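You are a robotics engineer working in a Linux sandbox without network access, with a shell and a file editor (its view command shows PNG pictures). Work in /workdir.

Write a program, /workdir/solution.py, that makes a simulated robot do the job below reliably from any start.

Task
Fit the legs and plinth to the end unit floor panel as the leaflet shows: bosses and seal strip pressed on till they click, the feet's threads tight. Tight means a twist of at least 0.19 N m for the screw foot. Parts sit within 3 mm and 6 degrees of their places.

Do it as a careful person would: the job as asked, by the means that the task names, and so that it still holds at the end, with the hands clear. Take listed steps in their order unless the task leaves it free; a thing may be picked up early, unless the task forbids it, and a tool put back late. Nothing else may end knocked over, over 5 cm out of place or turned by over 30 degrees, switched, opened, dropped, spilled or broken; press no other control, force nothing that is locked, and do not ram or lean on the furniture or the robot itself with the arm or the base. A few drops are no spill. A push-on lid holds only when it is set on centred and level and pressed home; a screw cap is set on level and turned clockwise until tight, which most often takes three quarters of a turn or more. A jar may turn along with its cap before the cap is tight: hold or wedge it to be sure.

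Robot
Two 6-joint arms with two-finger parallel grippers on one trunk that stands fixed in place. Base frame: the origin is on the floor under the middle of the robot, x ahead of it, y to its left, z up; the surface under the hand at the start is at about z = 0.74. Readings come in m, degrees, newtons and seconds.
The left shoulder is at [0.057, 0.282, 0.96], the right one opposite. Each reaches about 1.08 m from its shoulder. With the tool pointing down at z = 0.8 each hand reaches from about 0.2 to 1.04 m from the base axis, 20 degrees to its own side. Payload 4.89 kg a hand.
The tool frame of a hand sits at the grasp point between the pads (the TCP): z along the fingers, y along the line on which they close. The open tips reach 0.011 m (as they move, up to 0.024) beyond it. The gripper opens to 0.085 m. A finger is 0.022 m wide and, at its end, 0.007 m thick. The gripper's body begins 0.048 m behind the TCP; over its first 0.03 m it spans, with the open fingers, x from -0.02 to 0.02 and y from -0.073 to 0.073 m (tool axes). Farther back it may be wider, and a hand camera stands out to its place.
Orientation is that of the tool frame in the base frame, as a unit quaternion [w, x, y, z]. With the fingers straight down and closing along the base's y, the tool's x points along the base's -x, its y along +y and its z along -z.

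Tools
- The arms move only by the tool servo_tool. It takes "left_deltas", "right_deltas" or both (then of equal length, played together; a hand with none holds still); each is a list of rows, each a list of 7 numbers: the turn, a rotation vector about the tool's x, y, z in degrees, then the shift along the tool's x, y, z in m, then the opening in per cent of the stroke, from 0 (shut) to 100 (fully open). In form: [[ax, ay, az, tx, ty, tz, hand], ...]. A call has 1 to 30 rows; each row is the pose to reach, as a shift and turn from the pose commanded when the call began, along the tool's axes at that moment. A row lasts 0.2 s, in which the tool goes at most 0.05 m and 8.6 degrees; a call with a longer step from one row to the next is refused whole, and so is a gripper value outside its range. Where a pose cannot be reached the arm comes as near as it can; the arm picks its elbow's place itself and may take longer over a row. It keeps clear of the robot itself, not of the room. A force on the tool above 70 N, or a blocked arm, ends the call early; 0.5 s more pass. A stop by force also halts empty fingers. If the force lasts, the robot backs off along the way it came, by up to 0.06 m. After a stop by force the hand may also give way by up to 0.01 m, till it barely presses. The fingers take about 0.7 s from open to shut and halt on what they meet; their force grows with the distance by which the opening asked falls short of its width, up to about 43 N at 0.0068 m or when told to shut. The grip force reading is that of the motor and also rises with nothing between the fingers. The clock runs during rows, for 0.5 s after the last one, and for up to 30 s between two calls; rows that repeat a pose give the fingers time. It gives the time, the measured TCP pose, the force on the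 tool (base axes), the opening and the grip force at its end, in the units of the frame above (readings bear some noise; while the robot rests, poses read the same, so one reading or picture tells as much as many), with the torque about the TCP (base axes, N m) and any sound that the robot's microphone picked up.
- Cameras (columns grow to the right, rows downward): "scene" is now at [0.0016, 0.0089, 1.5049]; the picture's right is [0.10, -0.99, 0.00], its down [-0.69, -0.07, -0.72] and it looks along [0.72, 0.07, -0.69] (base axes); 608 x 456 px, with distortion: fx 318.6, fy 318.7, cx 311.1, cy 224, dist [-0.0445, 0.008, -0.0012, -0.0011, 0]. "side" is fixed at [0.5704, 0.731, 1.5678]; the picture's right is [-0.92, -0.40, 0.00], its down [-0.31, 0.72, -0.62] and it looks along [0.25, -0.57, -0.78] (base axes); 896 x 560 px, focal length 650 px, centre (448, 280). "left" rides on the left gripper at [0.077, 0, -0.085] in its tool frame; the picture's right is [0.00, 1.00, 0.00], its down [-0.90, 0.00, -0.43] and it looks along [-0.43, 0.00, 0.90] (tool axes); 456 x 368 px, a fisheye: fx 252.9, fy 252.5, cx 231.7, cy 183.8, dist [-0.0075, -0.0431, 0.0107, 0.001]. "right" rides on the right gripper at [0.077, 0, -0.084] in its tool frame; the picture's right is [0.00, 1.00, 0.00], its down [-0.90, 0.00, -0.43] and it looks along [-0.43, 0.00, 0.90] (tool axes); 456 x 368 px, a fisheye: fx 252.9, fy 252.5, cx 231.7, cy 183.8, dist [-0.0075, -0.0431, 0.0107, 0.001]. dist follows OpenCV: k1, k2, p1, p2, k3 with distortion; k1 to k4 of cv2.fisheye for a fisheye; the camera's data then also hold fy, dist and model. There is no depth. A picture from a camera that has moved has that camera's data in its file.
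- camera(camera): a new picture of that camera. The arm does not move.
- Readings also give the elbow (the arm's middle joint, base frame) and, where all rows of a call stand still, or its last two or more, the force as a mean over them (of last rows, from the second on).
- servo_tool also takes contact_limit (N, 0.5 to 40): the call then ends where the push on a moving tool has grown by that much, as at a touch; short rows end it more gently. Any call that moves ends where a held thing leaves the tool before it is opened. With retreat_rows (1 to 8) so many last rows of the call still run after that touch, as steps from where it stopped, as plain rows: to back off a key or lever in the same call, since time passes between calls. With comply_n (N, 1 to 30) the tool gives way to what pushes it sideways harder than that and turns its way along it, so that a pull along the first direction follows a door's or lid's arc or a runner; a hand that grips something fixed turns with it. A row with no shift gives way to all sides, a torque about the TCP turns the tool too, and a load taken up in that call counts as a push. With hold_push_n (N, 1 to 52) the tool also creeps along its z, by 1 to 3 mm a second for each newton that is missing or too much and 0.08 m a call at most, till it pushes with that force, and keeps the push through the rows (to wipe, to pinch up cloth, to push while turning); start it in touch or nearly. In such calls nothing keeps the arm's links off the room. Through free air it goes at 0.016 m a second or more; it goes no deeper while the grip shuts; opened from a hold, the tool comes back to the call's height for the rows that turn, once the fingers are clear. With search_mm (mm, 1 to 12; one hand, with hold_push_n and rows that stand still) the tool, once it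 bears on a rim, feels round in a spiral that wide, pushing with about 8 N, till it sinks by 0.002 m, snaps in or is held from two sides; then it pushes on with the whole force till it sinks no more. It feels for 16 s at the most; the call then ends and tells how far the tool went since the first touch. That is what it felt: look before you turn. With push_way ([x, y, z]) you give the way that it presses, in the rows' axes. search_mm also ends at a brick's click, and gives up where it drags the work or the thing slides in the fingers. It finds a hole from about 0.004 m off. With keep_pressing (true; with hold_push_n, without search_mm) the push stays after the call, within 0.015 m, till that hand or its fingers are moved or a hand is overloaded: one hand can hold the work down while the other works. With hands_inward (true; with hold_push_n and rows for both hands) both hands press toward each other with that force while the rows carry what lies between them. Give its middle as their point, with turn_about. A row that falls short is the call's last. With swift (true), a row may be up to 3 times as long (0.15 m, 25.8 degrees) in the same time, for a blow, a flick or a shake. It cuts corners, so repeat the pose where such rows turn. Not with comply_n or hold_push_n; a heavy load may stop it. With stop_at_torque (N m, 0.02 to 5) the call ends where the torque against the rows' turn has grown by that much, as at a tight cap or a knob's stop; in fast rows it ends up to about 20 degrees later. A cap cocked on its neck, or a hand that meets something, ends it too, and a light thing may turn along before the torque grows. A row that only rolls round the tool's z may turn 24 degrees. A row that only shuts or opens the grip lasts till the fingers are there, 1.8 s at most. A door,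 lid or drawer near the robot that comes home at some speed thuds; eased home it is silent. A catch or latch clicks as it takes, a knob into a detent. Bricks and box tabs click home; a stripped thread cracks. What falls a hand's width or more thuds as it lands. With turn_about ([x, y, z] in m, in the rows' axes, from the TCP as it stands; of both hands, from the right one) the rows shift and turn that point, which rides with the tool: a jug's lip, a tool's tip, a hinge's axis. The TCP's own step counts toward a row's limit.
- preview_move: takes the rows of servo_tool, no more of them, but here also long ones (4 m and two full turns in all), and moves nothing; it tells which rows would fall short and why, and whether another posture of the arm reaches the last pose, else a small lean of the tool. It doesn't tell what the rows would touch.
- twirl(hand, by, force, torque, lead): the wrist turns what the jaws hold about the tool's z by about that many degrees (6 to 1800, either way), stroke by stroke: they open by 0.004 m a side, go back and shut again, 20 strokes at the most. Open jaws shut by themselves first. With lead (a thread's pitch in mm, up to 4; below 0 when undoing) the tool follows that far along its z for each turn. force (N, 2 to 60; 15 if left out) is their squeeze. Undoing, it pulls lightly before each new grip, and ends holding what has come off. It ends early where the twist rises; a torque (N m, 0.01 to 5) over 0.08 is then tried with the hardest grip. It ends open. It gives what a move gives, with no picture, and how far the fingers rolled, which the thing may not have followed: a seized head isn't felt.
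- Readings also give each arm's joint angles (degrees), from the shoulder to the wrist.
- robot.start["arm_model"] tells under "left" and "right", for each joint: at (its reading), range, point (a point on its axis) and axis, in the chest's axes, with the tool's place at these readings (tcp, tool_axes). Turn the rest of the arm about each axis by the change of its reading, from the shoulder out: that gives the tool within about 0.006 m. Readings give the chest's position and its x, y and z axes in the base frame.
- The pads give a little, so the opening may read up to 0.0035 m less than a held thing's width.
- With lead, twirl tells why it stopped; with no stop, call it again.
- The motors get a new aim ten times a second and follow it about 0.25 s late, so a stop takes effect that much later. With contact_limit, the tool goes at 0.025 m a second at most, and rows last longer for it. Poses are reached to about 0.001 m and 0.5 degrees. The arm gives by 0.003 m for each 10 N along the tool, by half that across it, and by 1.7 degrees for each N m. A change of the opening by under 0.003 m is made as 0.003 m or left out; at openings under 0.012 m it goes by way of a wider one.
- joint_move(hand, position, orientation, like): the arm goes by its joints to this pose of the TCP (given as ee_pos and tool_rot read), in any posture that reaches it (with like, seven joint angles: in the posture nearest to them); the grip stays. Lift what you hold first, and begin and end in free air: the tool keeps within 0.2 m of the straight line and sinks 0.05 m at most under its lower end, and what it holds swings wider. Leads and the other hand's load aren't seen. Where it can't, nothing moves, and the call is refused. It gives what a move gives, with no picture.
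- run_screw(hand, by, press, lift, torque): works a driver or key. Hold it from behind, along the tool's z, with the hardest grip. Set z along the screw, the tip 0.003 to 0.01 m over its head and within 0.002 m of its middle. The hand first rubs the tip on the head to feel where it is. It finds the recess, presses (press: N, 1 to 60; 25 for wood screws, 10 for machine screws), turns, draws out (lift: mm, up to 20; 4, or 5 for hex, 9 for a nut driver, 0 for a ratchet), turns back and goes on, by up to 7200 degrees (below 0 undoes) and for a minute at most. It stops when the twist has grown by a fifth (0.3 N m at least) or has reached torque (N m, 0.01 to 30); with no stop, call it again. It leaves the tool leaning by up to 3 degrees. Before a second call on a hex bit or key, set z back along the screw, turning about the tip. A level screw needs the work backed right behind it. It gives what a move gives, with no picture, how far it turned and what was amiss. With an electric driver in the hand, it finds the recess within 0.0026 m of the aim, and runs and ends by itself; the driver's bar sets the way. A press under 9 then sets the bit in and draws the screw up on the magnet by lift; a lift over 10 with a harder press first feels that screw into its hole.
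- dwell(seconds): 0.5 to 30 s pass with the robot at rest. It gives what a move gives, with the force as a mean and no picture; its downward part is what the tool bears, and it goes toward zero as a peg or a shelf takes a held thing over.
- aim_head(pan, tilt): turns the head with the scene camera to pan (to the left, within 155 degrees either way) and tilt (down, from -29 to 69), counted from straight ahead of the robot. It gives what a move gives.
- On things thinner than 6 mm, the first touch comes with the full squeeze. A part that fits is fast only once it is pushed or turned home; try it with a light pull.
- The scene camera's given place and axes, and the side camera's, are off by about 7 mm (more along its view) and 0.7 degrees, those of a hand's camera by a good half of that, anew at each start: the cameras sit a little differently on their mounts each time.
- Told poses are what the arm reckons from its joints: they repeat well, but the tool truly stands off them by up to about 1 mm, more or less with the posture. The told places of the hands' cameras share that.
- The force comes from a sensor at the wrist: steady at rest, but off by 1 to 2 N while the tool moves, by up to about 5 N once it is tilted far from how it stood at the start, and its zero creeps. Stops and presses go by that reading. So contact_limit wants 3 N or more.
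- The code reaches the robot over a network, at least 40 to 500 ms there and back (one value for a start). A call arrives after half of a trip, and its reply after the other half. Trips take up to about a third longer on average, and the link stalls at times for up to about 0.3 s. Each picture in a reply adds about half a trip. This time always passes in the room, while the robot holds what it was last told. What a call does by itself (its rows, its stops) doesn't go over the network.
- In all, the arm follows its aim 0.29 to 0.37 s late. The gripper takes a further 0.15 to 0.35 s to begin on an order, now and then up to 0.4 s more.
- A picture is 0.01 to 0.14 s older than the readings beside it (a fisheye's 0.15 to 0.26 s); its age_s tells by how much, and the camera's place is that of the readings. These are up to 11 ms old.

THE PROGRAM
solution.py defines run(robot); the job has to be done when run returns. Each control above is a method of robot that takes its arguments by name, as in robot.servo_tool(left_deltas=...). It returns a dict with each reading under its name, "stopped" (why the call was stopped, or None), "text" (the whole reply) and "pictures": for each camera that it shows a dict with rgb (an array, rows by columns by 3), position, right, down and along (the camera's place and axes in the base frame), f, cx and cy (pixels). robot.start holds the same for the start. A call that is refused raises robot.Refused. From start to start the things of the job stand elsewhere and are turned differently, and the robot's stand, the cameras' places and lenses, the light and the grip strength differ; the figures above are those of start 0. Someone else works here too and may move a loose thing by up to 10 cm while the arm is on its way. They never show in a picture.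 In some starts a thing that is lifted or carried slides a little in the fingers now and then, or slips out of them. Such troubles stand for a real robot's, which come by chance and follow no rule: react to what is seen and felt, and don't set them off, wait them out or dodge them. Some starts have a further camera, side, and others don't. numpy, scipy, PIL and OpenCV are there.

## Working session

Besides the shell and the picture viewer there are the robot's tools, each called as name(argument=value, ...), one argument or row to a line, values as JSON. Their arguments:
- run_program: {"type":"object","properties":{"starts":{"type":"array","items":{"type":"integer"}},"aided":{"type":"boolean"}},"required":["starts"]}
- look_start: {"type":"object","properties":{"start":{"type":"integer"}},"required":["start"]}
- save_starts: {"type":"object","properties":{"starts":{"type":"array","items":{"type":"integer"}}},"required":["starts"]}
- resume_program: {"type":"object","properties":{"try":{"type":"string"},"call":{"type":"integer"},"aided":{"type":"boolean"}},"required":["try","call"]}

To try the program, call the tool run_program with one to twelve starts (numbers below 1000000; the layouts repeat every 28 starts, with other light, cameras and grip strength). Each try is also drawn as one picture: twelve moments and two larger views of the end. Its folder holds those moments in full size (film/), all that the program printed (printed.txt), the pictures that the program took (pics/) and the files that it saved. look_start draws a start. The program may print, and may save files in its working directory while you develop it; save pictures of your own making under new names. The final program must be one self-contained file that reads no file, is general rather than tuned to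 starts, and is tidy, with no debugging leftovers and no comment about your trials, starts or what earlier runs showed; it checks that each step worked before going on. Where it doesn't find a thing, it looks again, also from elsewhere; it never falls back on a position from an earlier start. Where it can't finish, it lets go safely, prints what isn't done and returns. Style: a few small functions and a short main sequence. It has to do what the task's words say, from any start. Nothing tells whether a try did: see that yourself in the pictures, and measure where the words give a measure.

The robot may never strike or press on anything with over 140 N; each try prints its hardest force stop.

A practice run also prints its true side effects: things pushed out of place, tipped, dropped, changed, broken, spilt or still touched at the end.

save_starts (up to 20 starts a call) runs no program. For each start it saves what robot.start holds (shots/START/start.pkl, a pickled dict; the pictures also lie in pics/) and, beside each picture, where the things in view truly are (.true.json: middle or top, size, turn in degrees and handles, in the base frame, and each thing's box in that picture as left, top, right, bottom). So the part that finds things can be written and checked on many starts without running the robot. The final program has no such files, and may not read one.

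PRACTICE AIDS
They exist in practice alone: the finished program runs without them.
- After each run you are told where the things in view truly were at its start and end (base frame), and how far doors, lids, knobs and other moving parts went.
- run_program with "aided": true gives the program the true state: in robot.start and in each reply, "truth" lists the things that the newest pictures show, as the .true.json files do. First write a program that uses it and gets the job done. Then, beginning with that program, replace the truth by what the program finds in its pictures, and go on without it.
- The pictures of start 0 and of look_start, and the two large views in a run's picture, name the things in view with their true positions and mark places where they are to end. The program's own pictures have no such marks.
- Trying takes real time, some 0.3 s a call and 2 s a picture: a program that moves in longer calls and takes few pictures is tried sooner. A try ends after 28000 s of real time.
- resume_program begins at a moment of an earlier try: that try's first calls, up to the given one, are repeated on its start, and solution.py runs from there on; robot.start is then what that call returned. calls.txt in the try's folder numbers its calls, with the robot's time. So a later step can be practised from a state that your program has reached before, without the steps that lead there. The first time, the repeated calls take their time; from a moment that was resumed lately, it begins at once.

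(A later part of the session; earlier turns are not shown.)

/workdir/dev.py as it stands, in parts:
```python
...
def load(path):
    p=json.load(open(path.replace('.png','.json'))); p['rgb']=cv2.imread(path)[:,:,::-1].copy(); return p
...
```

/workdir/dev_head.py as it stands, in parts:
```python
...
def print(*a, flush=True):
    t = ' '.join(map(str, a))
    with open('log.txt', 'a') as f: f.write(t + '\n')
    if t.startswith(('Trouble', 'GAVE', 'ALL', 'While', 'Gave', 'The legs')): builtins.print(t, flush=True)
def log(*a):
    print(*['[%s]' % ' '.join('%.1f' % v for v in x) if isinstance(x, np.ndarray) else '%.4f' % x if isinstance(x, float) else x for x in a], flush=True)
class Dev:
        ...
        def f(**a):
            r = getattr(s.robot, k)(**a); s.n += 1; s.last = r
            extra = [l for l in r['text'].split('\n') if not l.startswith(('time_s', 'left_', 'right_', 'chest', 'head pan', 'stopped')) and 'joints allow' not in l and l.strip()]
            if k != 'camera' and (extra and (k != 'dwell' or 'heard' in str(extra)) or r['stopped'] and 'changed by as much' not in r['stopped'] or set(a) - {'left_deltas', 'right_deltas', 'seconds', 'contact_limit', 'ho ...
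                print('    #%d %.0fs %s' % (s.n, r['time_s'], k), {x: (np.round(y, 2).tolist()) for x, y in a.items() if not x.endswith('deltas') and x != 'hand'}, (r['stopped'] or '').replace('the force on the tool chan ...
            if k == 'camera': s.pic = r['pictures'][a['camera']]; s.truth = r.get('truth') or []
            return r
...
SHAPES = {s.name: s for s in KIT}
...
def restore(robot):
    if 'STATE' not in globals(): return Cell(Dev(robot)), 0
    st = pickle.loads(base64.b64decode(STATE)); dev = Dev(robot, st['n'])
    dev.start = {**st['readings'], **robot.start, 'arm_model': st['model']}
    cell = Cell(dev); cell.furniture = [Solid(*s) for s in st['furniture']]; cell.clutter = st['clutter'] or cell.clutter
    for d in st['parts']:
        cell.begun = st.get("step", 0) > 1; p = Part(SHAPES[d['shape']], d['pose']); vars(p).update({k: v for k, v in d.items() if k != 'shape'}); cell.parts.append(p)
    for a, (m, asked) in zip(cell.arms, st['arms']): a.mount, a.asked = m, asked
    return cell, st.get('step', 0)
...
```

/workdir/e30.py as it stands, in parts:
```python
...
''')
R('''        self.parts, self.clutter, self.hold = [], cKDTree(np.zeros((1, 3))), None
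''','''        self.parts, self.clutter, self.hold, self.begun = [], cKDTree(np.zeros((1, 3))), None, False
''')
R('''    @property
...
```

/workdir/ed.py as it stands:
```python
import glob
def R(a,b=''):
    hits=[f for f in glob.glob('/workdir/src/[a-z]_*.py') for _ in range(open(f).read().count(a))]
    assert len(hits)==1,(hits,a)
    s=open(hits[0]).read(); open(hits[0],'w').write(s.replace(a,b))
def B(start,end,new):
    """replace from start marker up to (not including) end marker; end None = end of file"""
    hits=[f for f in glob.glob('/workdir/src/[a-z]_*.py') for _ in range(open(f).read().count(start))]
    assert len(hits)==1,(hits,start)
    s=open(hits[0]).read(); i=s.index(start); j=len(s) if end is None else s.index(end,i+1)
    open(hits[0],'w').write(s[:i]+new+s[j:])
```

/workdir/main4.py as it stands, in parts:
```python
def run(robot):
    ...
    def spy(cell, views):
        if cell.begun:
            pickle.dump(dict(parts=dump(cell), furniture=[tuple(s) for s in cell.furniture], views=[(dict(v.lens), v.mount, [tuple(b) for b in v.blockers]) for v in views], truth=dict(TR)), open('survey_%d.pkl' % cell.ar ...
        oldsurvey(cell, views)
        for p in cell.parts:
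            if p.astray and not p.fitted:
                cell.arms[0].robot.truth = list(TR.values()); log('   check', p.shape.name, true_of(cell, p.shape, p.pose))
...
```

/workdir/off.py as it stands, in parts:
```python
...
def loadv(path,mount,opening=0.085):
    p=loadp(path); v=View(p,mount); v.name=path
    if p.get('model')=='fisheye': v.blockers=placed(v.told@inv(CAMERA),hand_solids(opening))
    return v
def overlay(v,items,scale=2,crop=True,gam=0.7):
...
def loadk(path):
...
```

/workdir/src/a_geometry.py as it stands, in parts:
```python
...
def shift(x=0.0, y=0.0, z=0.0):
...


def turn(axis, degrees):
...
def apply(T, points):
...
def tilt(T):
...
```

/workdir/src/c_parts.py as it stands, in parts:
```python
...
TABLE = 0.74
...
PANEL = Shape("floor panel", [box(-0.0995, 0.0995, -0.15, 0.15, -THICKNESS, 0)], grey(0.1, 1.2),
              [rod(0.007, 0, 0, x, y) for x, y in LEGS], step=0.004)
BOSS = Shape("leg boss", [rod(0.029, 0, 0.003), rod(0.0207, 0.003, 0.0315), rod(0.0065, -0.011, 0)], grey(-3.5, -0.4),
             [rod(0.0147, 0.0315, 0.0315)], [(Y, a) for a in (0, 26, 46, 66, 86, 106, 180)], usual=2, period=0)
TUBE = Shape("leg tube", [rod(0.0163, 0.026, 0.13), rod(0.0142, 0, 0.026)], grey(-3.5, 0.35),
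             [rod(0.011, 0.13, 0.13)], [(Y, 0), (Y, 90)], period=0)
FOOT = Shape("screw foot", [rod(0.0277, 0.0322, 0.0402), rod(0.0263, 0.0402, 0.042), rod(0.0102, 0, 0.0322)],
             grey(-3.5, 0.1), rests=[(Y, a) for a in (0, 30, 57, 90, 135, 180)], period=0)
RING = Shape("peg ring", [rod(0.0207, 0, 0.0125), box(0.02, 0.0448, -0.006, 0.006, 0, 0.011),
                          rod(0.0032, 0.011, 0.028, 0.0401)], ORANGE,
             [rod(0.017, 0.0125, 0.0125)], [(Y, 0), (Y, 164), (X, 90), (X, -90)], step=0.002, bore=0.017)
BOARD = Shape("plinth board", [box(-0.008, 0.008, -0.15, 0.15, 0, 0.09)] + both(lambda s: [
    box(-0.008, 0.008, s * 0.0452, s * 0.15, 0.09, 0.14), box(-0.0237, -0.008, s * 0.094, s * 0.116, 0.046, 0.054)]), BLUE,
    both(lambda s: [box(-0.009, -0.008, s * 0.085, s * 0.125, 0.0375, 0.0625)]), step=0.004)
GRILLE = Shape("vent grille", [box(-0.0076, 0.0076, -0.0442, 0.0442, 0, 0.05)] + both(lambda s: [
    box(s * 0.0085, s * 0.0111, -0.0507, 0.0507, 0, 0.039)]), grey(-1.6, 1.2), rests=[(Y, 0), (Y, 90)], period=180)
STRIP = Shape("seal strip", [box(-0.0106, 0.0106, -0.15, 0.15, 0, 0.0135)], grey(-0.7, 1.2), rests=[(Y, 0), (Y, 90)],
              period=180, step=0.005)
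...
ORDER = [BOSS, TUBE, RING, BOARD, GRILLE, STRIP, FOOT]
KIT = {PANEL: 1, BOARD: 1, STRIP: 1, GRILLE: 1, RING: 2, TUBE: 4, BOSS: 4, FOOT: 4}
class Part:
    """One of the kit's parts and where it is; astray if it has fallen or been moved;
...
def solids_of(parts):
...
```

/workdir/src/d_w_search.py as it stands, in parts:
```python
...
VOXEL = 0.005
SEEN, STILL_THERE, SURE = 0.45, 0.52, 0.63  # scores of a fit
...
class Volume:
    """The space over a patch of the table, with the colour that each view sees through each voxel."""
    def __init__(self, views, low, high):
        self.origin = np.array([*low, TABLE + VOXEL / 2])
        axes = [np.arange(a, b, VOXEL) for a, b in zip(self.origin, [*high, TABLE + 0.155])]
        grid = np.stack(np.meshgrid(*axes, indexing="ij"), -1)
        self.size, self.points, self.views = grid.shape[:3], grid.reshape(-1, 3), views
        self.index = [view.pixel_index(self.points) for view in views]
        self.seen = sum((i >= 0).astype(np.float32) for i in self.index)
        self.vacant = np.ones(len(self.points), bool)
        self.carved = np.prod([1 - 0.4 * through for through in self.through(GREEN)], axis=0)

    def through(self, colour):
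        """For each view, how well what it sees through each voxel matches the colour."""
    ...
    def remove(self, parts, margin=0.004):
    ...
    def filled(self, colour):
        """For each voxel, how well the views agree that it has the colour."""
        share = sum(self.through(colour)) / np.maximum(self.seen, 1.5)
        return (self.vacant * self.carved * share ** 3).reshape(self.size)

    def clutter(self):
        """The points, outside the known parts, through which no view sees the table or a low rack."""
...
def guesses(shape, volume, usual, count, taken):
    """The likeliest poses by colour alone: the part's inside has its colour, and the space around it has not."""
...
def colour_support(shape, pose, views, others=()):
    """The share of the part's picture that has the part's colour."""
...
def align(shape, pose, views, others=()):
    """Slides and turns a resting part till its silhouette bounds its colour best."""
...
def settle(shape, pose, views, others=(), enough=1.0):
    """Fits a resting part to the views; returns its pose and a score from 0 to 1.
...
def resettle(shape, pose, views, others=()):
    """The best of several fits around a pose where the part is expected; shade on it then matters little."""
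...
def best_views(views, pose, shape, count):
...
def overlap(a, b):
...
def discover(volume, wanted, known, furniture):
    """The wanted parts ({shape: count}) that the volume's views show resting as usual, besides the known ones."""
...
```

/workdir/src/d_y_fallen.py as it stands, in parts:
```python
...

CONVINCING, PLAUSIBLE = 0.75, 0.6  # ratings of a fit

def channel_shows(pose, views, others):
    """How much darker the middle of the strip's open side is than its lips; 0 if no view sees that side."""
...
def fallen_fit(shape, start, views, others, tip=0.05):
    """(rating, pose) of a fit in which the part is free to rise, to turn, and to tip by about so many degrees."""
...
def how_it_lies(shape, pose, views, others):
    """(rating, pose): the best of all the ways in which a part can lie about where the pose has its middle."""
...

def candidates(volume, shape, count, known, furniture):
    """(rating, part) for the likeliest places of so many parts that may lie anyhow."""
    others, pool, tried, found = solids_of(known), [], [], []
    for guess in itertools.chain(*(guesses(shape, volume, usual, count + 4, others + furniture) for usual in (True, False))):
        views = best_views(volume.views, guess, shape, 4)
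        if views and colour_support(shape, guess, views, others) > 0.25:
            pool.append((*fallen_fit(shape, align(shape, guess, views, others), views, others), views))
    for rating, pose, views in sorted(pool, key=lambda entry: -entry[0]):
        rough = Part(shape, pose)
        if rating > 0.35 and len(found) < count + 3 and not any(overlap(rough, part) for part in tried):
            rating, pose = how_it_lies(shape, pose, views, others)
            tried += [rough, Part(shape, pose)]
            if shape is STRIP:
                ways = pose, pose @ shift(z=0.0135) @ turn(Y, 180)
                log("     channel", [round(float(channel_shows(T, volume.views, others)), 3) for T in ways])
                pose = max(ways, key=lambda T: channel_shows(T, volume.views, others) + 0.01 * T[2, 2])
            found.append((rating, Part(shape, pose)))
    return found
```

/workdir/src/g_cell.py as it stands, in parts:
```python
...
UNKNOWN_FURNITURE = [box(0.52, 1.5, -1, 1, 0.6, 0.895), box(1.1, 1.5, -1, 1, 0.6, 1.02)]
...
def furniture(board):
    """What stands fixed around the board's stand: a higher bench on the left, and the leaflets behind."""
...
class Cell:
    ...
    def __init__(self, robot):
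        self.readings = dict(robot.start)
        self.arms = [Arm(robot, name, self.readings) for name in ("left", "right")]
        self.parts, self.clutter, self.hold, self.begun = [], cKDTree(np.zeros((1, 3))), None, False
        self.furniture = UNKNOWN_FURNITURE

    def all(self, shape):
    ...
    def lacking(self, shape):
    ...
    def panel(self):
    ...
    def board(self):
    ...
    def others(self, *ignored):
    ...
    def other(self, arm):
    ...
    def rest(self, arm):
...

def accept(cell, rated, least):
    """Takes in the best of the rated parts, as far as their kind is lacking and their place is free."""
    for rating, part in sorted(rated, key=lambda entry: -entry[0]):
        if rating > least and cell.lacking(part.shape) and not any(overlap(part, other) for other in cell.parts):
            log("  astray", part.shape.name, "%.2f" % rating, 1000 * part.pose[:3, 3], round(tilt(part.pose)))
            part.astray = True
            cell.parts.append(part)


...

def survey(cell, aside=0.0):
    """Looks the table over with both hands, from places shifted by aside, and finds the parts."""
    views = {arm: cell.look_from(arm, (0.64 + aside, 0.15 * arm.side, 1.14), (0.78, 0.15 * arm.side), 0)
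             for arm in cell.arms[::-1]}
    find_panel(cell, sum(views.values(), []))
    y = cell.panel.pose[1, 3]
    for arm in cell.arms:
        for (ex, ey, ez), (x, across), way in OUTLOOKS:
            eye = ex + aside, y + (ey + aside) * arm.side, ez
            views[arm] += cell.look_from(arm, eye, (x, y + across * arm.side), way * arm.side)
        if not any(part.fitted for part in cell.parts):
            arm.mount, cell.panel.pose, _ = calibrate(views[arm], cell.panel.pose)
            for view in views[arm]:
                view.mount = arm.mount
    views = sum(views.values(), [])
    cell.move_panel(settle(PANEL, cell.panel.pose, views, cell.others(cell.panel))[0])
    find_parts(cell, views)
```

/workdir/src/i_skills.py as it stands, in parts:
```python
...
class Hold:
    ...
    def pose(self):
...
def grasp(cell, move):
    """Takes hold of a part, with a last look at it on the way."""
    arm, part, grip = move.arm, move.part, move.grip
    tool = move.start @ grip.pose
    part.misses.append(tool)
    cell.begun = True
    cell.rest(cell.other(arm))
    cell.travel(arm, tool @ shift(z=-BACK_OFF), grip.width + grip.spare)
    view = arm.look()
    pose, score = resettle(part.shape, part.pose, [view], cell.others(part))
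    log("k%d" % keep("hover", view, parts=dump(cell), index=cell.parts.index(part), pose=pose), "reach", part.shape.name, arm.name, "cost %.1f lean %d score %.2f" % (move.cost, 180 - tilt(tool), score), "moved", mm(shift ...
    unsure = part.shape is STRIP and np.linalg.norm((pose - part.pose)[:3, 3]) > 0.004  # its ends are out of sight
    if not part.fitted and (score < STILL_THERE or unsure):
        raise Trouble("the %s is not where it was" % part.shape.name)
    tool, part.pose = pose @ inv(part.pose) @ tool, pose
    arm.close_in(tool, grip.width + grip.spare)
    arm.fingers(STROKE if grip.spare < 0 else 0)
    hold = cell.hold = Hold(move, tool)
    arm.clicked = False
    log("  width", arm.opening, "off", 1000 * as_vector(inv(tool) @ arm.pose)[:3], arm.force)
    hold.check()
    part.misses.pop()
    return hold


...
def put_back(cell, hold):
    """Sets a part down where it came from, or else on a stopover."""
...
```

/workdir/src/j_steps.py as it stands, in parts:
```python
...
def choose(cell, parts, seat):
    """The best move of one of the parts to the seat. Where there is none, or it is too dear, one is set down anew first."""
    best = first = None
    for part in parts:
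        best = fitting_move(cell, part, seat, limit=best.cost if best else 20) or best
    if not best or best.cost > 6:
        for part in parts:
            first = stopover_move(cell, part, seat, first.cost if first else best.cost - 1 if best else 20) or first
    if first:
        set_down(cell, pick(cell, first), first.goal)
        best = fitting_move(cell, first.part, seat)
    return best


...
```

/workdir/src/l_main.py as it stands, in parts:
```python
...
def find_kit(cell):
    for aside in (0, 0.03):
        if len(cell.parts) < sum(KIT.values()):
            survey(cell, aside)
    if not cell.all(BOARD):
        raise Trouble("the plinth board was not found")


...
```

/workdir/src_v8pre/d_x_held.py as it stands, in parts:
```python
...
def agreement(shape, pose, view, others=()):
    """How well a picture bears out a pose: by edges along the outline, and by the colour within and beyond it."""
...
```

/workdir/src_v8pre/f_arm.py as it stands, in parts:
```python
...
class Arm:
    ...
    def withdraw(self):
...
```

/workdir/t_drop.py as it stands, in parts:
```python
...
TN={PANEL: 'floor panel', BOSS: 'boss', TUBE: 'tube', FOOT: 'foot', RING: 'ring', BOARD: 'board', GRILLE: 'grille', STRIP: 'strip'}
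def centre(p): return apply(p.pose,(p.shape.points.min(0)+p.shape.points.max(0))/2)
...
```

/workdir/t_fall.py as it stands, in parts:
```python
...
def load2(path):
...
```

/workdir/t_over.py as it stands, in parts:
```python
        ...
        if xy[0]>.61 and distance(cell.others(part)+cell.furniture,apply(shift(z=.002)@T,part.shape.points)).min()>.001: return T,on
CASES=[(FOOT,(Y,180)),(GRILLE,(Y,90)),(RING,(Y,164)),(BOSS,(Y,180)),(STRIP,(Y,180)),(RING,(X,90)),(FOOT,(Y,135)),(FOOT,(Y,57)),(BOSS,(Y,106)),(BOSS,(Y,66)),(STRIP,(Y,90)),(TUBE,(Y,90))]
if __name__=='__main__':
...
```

View /workdir/v/a.png

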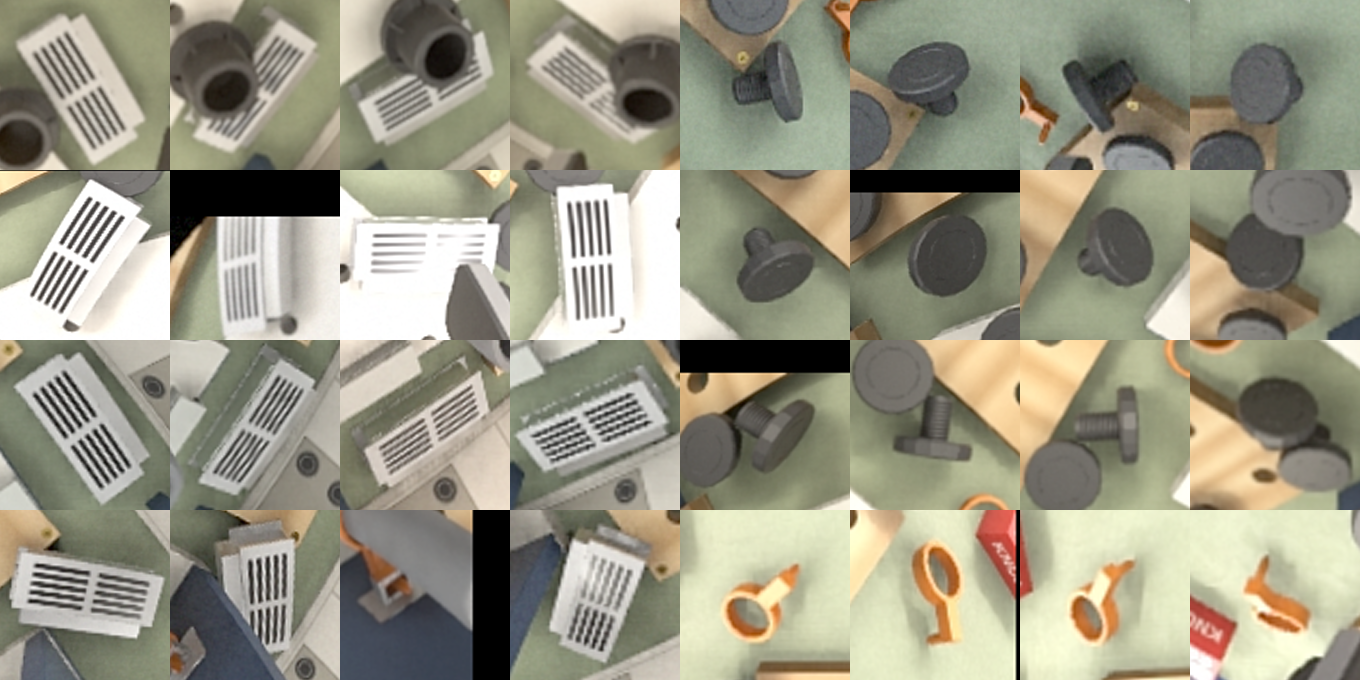

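```bash
cd /workdir && cat > t_fall2.py <<'EOF'
from t_fall import *
CASES=[('031_start0/survey.pkl',GRILLE,90),('031_start2/survey.pkl',GRILLE,89),('031_start15/survey.pkl',GRILLE,90),('033_start121/survey_490.pkl',GRILLE,97),('031_start1/survey.pkl',GRILLE,90),('031_start8/survey.pkl',GRILLE,90),
 ('031_start7/survey.pkl',FOOT,57),('031_start8/survey.pkl',FOOT,57),('031_start1/survey.pkl',FOOT,57),('031_start0/survey.pkl',FOOT,90),('031_start2/survey.pkl',RING,164)]
def prep(path,shape,tl):
    cell,views,truth=load2('runs/'+path); t=[t for t in truth if TN[shape] in t['name'] and abs(t['tilt']-tl)<2][0]; c=np.array(t['centre'])
    if '031' in path:
        cell.parts=[Part(SHAPES[n],T) for n,T,_ in pickle.load(open('drop_%s.pkl'%path[9:].split('/')[0],'rb'))]
        cell.parts=[p for p in cell.parts if p.shape in (PANEL,STRIP) or np.linalg.norm(centre(p)-c)>.025 and any(TN[p.shape] in u['name'] and np.linalg.norm(u['centre']-centre(p))<.02 for u in truth) or p.shape is FOOT and p.pose[2,3]<.745 and settle(FOOT,p.pose,best_views(views,p.pose,FOOT,4))[1]>.6]
    else: cell.parts=[p for p in cell.parts if p.shape is not shape]
    return cell,views,c
def truepose(cell,views,shape,tl,c):
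    mid=(shape.points.min(0)+shape.points.max(0))/2
    Ts=[shift(*c)@turn(Z,w)@turn(Y,tl)@shift(*-mid) for w in range(0,360,10)]; vs=best_views(views,Ts[0],shape,4)
    Ts.sort(key=lambda T:-sum(agreement(shape,T,v,cell.others()) for v in vs[:2]))
    return max((fallen_fit(shape,T,vs,cell.others()) for T in Ts[:3]),key=lambda e:e[0]),vs
if __name__=='__main__':
  ims=[]
  for path,shape,tl in CASES:
    cell,views,c=prep(path,shape,tl); (r,T),vs=truepose(cell,views,shape,tl,c); oth=cell.others()
    y=cell.panel.pose[1,3]; t0=time.time(); vol=Volume(views,(0.58,y-.5),(1.05,y+.44)); vol.remove(cell.parts); t1=time.time()
    G=guesses(shape,vol,False,5,oth+cell.furniture); t2=time.time()
    d=[(np.linalg.norm(apply(g,shape.middle)-apply(T,shape.middle)),np.degrees(np.arccos(np.clip(g[:3,2]@T[:3,2],-1,1))),i) for i,g in enumerate(G)]
    b=min(d,key=lambda e:e[0]*1000+e[1]/3); g=G[b[2]]; t3=time.time(); a=align(shape,g,vs,oth); t4=time.time(); r2,_=fallen_fit(shape,a,vs,oth); t5=time.time()
    print(path,shape.name,tl,'true rating %.2f'%r,np.round([agreement(shape,T,v,oth) for v in vs],2),'col %.2f'%colour_support(shape,T,vs,oth),'| best guess #%d/%d %.0f mm %.0f deg -> %.2f'%(b[2],len(G),1000*b[0],b[1],r2),'| t vol %.1f guess %.1f align %.2f fit %.2f'%(t1-t0,t2-t1,t4-t3,t5-t4),flush=True)
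    ims.append(cv2.resize(overlay(vs[0],[(shape,T)],3),(240,200)))
  ims+=[ims[0]*0]*(12-len(ims)); cv2.imwrite('v/a.png',np.vstack([np.hstack(ims[:6]),np.hstack(ims[6:])]))
EOF
export OMP_NUM_THREADS=1; time python3 -u t_fall2.py; python3 -c "
import cv2
a=cv2.imread('runs/033_start116/film/09_535s.png'); print(a.shape)
b=cv2.imread('runs/033_start116/pics/000_scene.png'); cv2.imwrite('v/b.png',cv2.resize(b[100:330,200:608],None,fx=2.2,fy=2.2))"
```

```text
031_start0/survey.pkl vent grille 90 true rating 0.92 [0.9  0.94 0.93 0.91] col 0.99 | best guess #8/20 137 mm 38 deg -> 0.17 | t vol 2.5 guess 0.8 align 0.10 fit 0.28
031_start2/survey.pkl vent grille 89 true rating 0.62 [0.69 0.64 0.59 0.55] col 1.00 | best guess #19/20 44 mm 9 deg -> 0.48 | t vol 6.7 guess 1.0 align 0.10 fit 0.34
031_start15/survey.pkl vent grille 90 true rating 0.85 [0.94 0.83 0.77 0.87] col 0.95 | best guess #4/20 230 mm 3 deg -> 0.35 | t vol 4.1 guess 1.2 align 0.10 fit 0.31
033_start121/survey_490.pkl vent grille 97 true rating 0.75 [0.75 0.61 0.87 0.  ] col 0.97 | best guess #19/20 217 mm 97 deg -> 0.19 | t vol 1.7 guess 1.1 align 0.11 fit 0.37
031_start1/survey.pkl vent grille 90 true rating 0.91 [0.95 0.9  0.9  0.88] col 0.97 | best guess #0/20 6 mm 2 deg -> 0.90 | t vol 1.6 guess 0.9 align 0.09 fit 0.29
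031_start8/survey.pkl vent grille 90 true rating 0.83 [0.88 0.81 0.8  0.85] col 0.96 | best guess #17/20 1 mm 2 deg -> 0.83 | t vol 1.3 guess 0.9 align 0.11 fit 0.28
031_start7/survey.pkl screw foot 57 true rating 0.96 [0.95 1.   0.93 0.94] col 0.98 | best guess #36/60 1 mm 0 deg -> 0.96 | t vol 1.5 guess 2.7 align 0.12 fit 0.30
031_start8/survey.pkl screw foot 57 true rating 0.97 [0.95 0.99 0.96 0.97] col 1.00 | best guess #22/60 301 mm 57 deg -> 0.44 | t vol 1.4 guess 2.3 align 0.07 fit 0.20
031_start1/survey.pkl screw foot 57 true rating 0.91 [0.92 0.89 0.93 0.92] col 0.99 | best guess #0/60 2 mm 7 deg -> 0.91 | t vol 1.3 guess 2.5 align 0.07 fit 0.27
031_start0/survey.pkl screw foot 90 true rating 0.85 [0.82 0.89 0.81 0.89] col 0.97 | best guess #42/60 264 mm 46 deg -> 0.36 | t vol 1.2 guess 2.3 align 0.07 fit 0.17
031_start2/survey.pkl peg ring 164 true rating 0.35 [0.65 0.47 0.5  0.45] col 0.44 | best guess #5/30 22 mm 12 deg -> 0.47 | t vol 1.9 guess 3.6 align 0.17 fit 0.30
(400, 640, 3)
real	1m20.139s
user	1m10.483s
sys	0m9.640s
```

View /workdir/v/a.png

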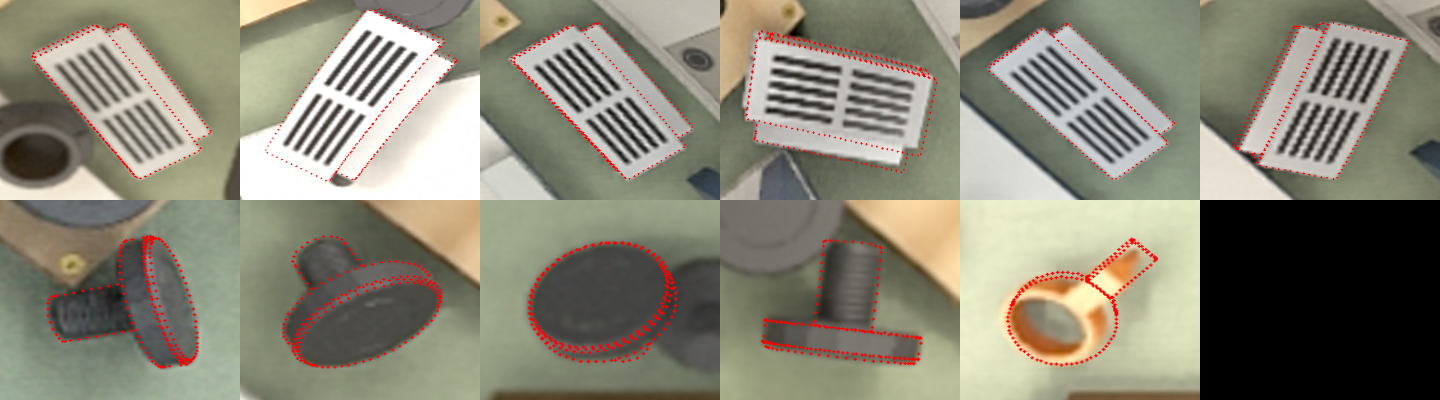

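View /workdir/runs/033_start116/film/09_535s.png

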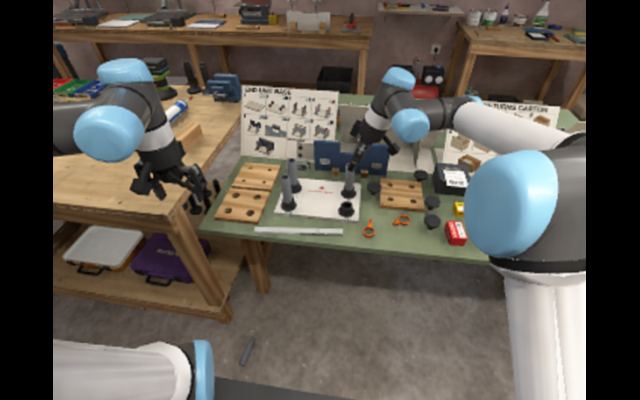

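```bash
cd /workdir && cat > e34.py <<'EOF'
from ed import *
R('''        self.vacant = np.ones(len(self.points), bool)
''','''        self.vacant, self.earlier = np.ones(len(self.points), bool), None
''')
R('''        """For each voxel, how well the views agree that it has the colour."""
        share = sum(self.through(colour)) / np.maximum(self.seen, 1.5)
        return (self.vacant * self.carved * share ** 3).reshape(self.size)''','''        """For each voxel, how well the views agree that it has the colour, and had not in the earlier volume."""
        share = sum(self.through(colour)) / np.maximum(self.seen, 1.5)
        filled = (self.vacant * self.carved * share ** 3).reshape(self.size)
        return np.maximum(0, filled - ndimage.maximum_filter(self.earlier.filled(colour), 2)) if self.earlier else filled''')
R('''CONVINCING, PLAUSIBLE = 0.75, 0.6  # ratings of a fit''','''CONVINCING, PLAUSIBLE = 0.85, 0.58  # ratings of a fit''')
B('def candidates(', None, '''def unchanged(part, rating, earlier):
    """Whether the earlier views show much the same there, though no part was there then."""
    views = best_views(earlier.views, part.pose, part.shape, 4)
    return not any(overlap(part, other) for other in earlier.parts if other.shape is part.shape) \\
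        and fallen_fit(part.shape, part.pose, views, solids_of(earlier.parts))[0] > rating - 0.12


def candidates(volume, shape, count, hints, known, furniture):
    """(rating, part) for the likeliest places of so many parts that may lie anyhow; hints are poses worth a try."""
    others, pool, tried, found = solids_of(known), [], [], []
    for guess in hints + sum((guesses(shape, volume, usual, count + 3, others + furniture) for usual in (True, False)), []):
        views = best_views(volume.views, guess, shape, 4)
        if views and colour_support(shape, guess, views, others) > 0.25:
            pool.append((*fallen_fit(shape, align(shape, guess, views, others), views, others), views))
    for rating, pose, views in sorted(pool, key=lambda entry: -entry[0]):
        rough = Part(shape, pose)
        enough = len(tried) >= 2 * count + 4 or sum(rating > CONVINCING for rating, _ in found) >= count
        if rating > 0.35 and not enough and not any(overlap(rough, part) for part in tried):
            rating, pose = how_it_lies(shape, pose, views, others)
            if shape is STRIP:
                ways = pose, pose @ shift(z=0.0135) @ turn(Y, 180)
                log("     channel", [round(float(channel_shows(T, volume.views, others)), 3) for T in ways])
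                pose = max(ways, key=lambda T: channel_shows(T, volume.views, others) + 0.01 * T[2, 2])
            tried += [rough, Part(shape, pose)]
            if rating > CONVINCING or rating > PLAUSIBLE and not unchanged(tried[-1], rating, volume.earlier):
                found.append((rating, tried[-1]))
    return found
''')
R('''        self.vacant, self.earlier = np.ones(len(self.points), bool), None
''','''        self.vacant, self.parts, self.earlier = np.ones(len(self.points), bool), [], None
''')
R('''        for part in parts:
            corners = apply(part.pose''','''        self.parts = [Part(part.shape, part.pose) for part in parts]
        for part in parts:
            corners = apply(part.pose''')
R('''        self.parts, self.clutter, self.hold, self.begun = [], cKDTree(np.zeros((1, 3))), None, False
''','''        self.parts, self.clutter, self.hold = [], cKDTree(np.zeros((1, 3))), None
        self.complete = None  # the volume of the last survey that showed the whole kit
''')
R('''    cell.begun = True
''','')
B('def accept(', 'def survey(', '''def search_as_laid_out(cell, volume):
    for group in ([BOARD], [TUBE, FOOT, BOSS, RING], [STRIP, GRILLE]):
        fixed = [] if cell.furniture is UNKNOWN_FURNITURE else cell.furniture
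        cell.parts += discover(volume, {shape: cell.lacking(shape) for shape in group}, cell.parts, fixed)
        if cell.all(BOARD) and not fixed:
            cell.furniture = furniture(cell.board.pose)


def search_astray(cell, volume, lost):
    """Searches for the parts that have fallen or been moved, where something has changed."""
    cell.parts += discover(volume, {BOARD: cell.lacking(BOARD)}, cell.parts, cell.furniture)
    volume.earlier, rated = cell.complete, []
    for shape in ORDER:
        if cell.lacking(shape) and shape is not BOARD:
            hints = [part.pose for part in lost if part.shape is shape]
            rated += candidates(volume, shape, cell.lacking(shape), hints, cell.parts, cell.furniture)
    volume.earlier = None
    for rating, part in sorted(rated, key=lambda entry: -entry[0]):
        if cell.lacking(part.shape) and not any(overlap(part, other) for other in cell.parts):
            log("  astray", part.shape.name, "%.2f" % rating, 1000 * part.pose[:3, 3], round(tilt(part.pose)))
            part.astray, part.misses = True, [miss for old in lost for miss in old.misses]
            cell.parts.append(part)


def find_parts(cell, views):
    """Keeps the loose parts that are still where they were, and searches for the others."""
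    lost = []
    for part in cell.parts[1:]:
        if not part.fitted:
            part.pose, score = resettle(part.shape, part.pose, best_views(views, part.pose, part.shape, 4), cell.others(part))
            log("  still there?", part.shape.name, "%.2f" % score)
            if score < STILL_THERE or part.astray and cell.complete:
                cell.parts.remove(part)
                lost.append(part)
    y = cell.panel.pose[1, 3]
    volume = Volume(views, *(cell.complete.bounds if cell.complete else ((0.58, y - 0.5), (1.05, y + 0.44))))
    if cell.complete:
        search_astray(cell, volume, lost)
    else:
        search_as_laid_out(cell, volume)
    volume.remove(cell.parts)
    cell.clutter = volume.clutter()
    if not cell.complete and len(cell.parts) == sum(KIT.values()):
        cell.complete = volume


''')
R('''        self.complete = None  # the volume of the last survey''','''        self.complete = None  # the volume of the first survey''')
R('''        self.origin = np.array([*low, TABLE + VOXEL / 2])
''','''        self.bounds, self.origin = (low, high), np.array([*low, TABLE + VOXEL / 2])
''')
R('''        if len(cell.parts) < sum(KIT.values()):
            survey''','''        if not cell.complete:
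            survey''')
R('''    hold = cell.hold
    if hold and hold.firm and not hold.part.fitted:
        cell.other(hold.arm).withdraw()
        cell.rest(cell.other(hold.arm))
        put_back(cell, hold)
    cell.hold = None''','''    hold = cell.hold
    if hold and hold.firm and not hold.part.fitted:
        cell.other(hold.arm).withdraw()
        cell.rest(cell.other(hold.arm))
        put_back(cell, hold)
    if cell.hold:
        hold.part.astray, cell.hold = hold.part.shape is not BOARD, None''')
EOF
python3 e34.py && sed -i 's/cell.begun = st.get("step", 0) > 1; //' dev_head.py && sed -i 's/if cell.begun:/if cell.complete:/' main4.py && grep -n "^def save" -A12 dev_head.py | head -5 && ls runs/031_start0/pics | head -40 | tr '\n' ' '
```

```text
22:def save(cell, label, step=0):
23-    dev = cell.arms[0].robot
24-    st = dict(n=dev.n, step=step, parts=[{**vars(p), 'shape': p.shape.name} for p in cell.parts], furniture=[tuple(s) for s in cell.furniture], clutter=cell.clutter,
25-              arms=[(a.mount, a.asked) for a in cell.arms], model=dev.start['arm_model'], readings={k: v for k, v in cell.readings.items() if k not in ('pictures', 'truth')})
26-    pickle.dump(st, open('state_%d.pkl' % dev.n, 'wb')); print('== saved', label, 'step', step, 'call', dev.n, 't', cell.readings['time_s'], flush=True)
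000_left.json 000_left.png 000_right.json 000_right.png 000_scene.json 000_scene.png 000_side.json 000_side.png 005_right.json 005_right.png 010_left.json 010_left.png 014_left.json 014_left.png 018_left.json 018_left.png 022_left.json 022_left.png 026_left.json 026_left.png 030_left.json 030_left.png 035_right.json 035_right.png 039_right.json 039_right.png 043_right.json 043_right.png 047_right.json 047_right.png 051_right.json 051_right.png 058_left.json 058_left.png 069_left.json 069_left.png 082_right.json 082_right.png 094_right.json 094_right.png 
```

```bash
cd /workdir && cat > t_fall3.py <<'EOF'
from t_fall2 import *
import os
def lg(*a): print('     ',*['[%s]' % ' '.join('%.0f' % v for v in x) if isinstance(x, np.ndarray) else x for x in a], flush=True)
def earlier(path,cell,views):
    r='runs/'+path.split('/')[0]; mounts={'right':views[0].mount,'left':views[-1].mount}
    fs=[f for f in sorted(glob.glob(r+'/pics/*.png')) if '/000_' not in f][:12]
    if np.allclose(views[0].mount,views[-1].mount): mounts['left']=[v.mount for v in views if not np.allclose(v.mount,views[0].mount)][0]
    vs=[loadv(f,mounts[f.split('_')[-1][:-4]]) for f in fs]
    y=cell.panel.pose[1,3]; vol=Volume(vs,(0.58,y-.5),(1.05,y+.44))
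    k=loadk(sorted(glob.glob(r+'/k*_hover.pkl'))[0]); vol.remove(k['parts']); return vol
if __name__=='__main__':
  CASES+=[('033_start116/'+os.path.basename(sorted(glob.glob('runs/033_start116/survey*'))[1]),TUBE,None)]
  for i,(path,shape,tl) in enumerate(CASES):
    if len(sys.argv)>1 and str(i) not in sys.argv[1].split(','): continue
    off.log=lambda *a: None
    if tl is None: cell,views,_=load2('runs/'+path); c=np.zeros(3); cell.parts=[p for p in cell.parts if p.shape is not TUBE or p.fitted]
    else: cell,views,c=prep(path,shape,tl)
    E=earlier(path,cell,views); t0=time.time(); vol=Volume(views,*E.bounds); vol.remove(cell.parts); vol.earlier=E
    if len(sys.argv)>2: off.log=lg
    F=candidates(vol,shape,1,[],cell.parts,cell.furniture)
    print(i,path,shape.name,tl,[('%.2f'%r,'%.0f mm'%(1000*np.linalg.norm(centre(p)-c)),round(tilt(p.pose))) for r,p in F],'%.0f s'%(time.time()-t0),flush=True)
EOF
export OMP_NUM_THREADS=1; (python3 -u t_fall3.py 0,1,2,3,4,5 > f1.txt 2>&1 &); python3 -u t_fall3.py 6,7,8,9,10,11 > f2.txt 2>&1; cat f1.txt f2.txt
```

```text
0 031_start0/survey.pkl vent grille 90 [('0.92', '1 mm', 90)] 25 s
1 031_start2/survey.pkl vent grille 89 [] 32 s
2 031_start15/survey.pkl vent grille 90 [('0.65', '14 mm', 90)] 49 s
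3 033_start121/survey_490.pkl vent grille 97 [('0.70', '6 mm', 90)] 23 s
4 031_start1/survey.pkl vent grille 90 [('0.91', '0 mm', 90)] 23 s
5 031_start8/survey.pkl vent grille 90 [('0.83', '1 mm', 90), ('0.61', '284 mm', 0)] 47 s
6 031_start7/survey.pkl screw foot 57 [('0.96', '1 mm', 57)] 36 s
7 031_start8/survey.pkl screw foot 57 [('0.97', '1 mm', 57)] 43 s
8 031_start1/survey.pkl screw foot 57 [('0.91', '2 mm', 57)] 38 s
9 031_start0/survey.pkl screw foot 90 [('0.64', '321 mm', 57), ('0.63', '297 mm', 135)] 68 s
10 031_start2/survey.pkl peg ring 164 [('0.77', '11 mm', 11)] 50 s
11 033_start116/survey_277.pkl leg tube None [] 20 s
```

```bash
cd /workdir && cat > e35.py <<'EOF'
from ed import *
R('(Y, 164)','(Y, -165)')
R('''        self.parts = [Part(part.shape, part.pose) for part in parts]
''','')
R('''        cell.complete = volume
''','''        volume.remove(cell.parts[1:], 0.012)
        cell.complete, volume.parts = volume, [Part(part.shape, part.pose) for part in cell.parts]
''')
R('''    level = max((fallen_fit(shape, align(shape, T, views, others), views, others) for T in starts[:8]), key=lambda e: e[0])
''','''    fits = sorted((fallen_fit(shape, align(shape, T, views, others), views, others) for T in starts[:8]), key=lambda e: -e[0])
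    if fits[0][0] < CONVINCING:
        halves = [shift(*middle) @ turn(Z, half) @ shift(*-middle) @ T for _, T in fits[:2] for half in (0, 180)]
        fits += [fallen_fit(shape, shift(*0.009 * turn(Z, way)[:2, 0]) @ T, views, others) for T in halves for way in range(0, 360, 45)]
    level = max(fits, key=lambda entry: entry[0])
''')
EOF
python3 e35.py; sed -i "s/vol.remove(k\['parts'\]); return vol/vol.remove(k['parts']); vol.remove(k['parts'][1:],.012); vol.parts=k['parts']; return vol/" t_fall3.py; sed -i 's/(RING,(Y,164))/(RING,(Y,-165))/' t_over.py
export OMP_NUM_THREADS=1; (python3 -u t_fall3.py 1,2,3 v > f1.txt 2>&1 &); python3 -u t_fall3.py 9,10 v > f2.txt 2>&1; sleep 20; cat f1.txt f2.txt
```

```text
           lies vent grille 0.65 0.66 [803 -206 770] 90 91
           lies vent grille 0.51 0.51 [748 333 765] 90 101
           lies vent grille 0.51 0.51 [982 -403 780] 90 87
1 031_start2/survey.pkl vent grille 89 [('0.65', '1 mm', 90)] 86 s
           lies vent grille 0.77 0.81 [974 79 753] 90 88
           lies vent grille 0.77 0.24 [874 -127 747] 90 98
           lies screw foot 0.64 0.64 [935 220 764] 57 59
           lies screw foot 0.58 0.54 [918 180 760] 57 52
           lies screw foot 0.56 0.52 [780 483 762] 135 135
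9 031_start0/survey.pkl screw foot 90 [('0.64', '319 mm', 57), ('0.58', '290 mm', 57)] 94 s
           lies peg ring 0.85 0.93 [735 -426 754] 165 161
10 031_start2/survey.pkl peg ring 164 [('0.93', '2 mm', 161)] 34 s
```

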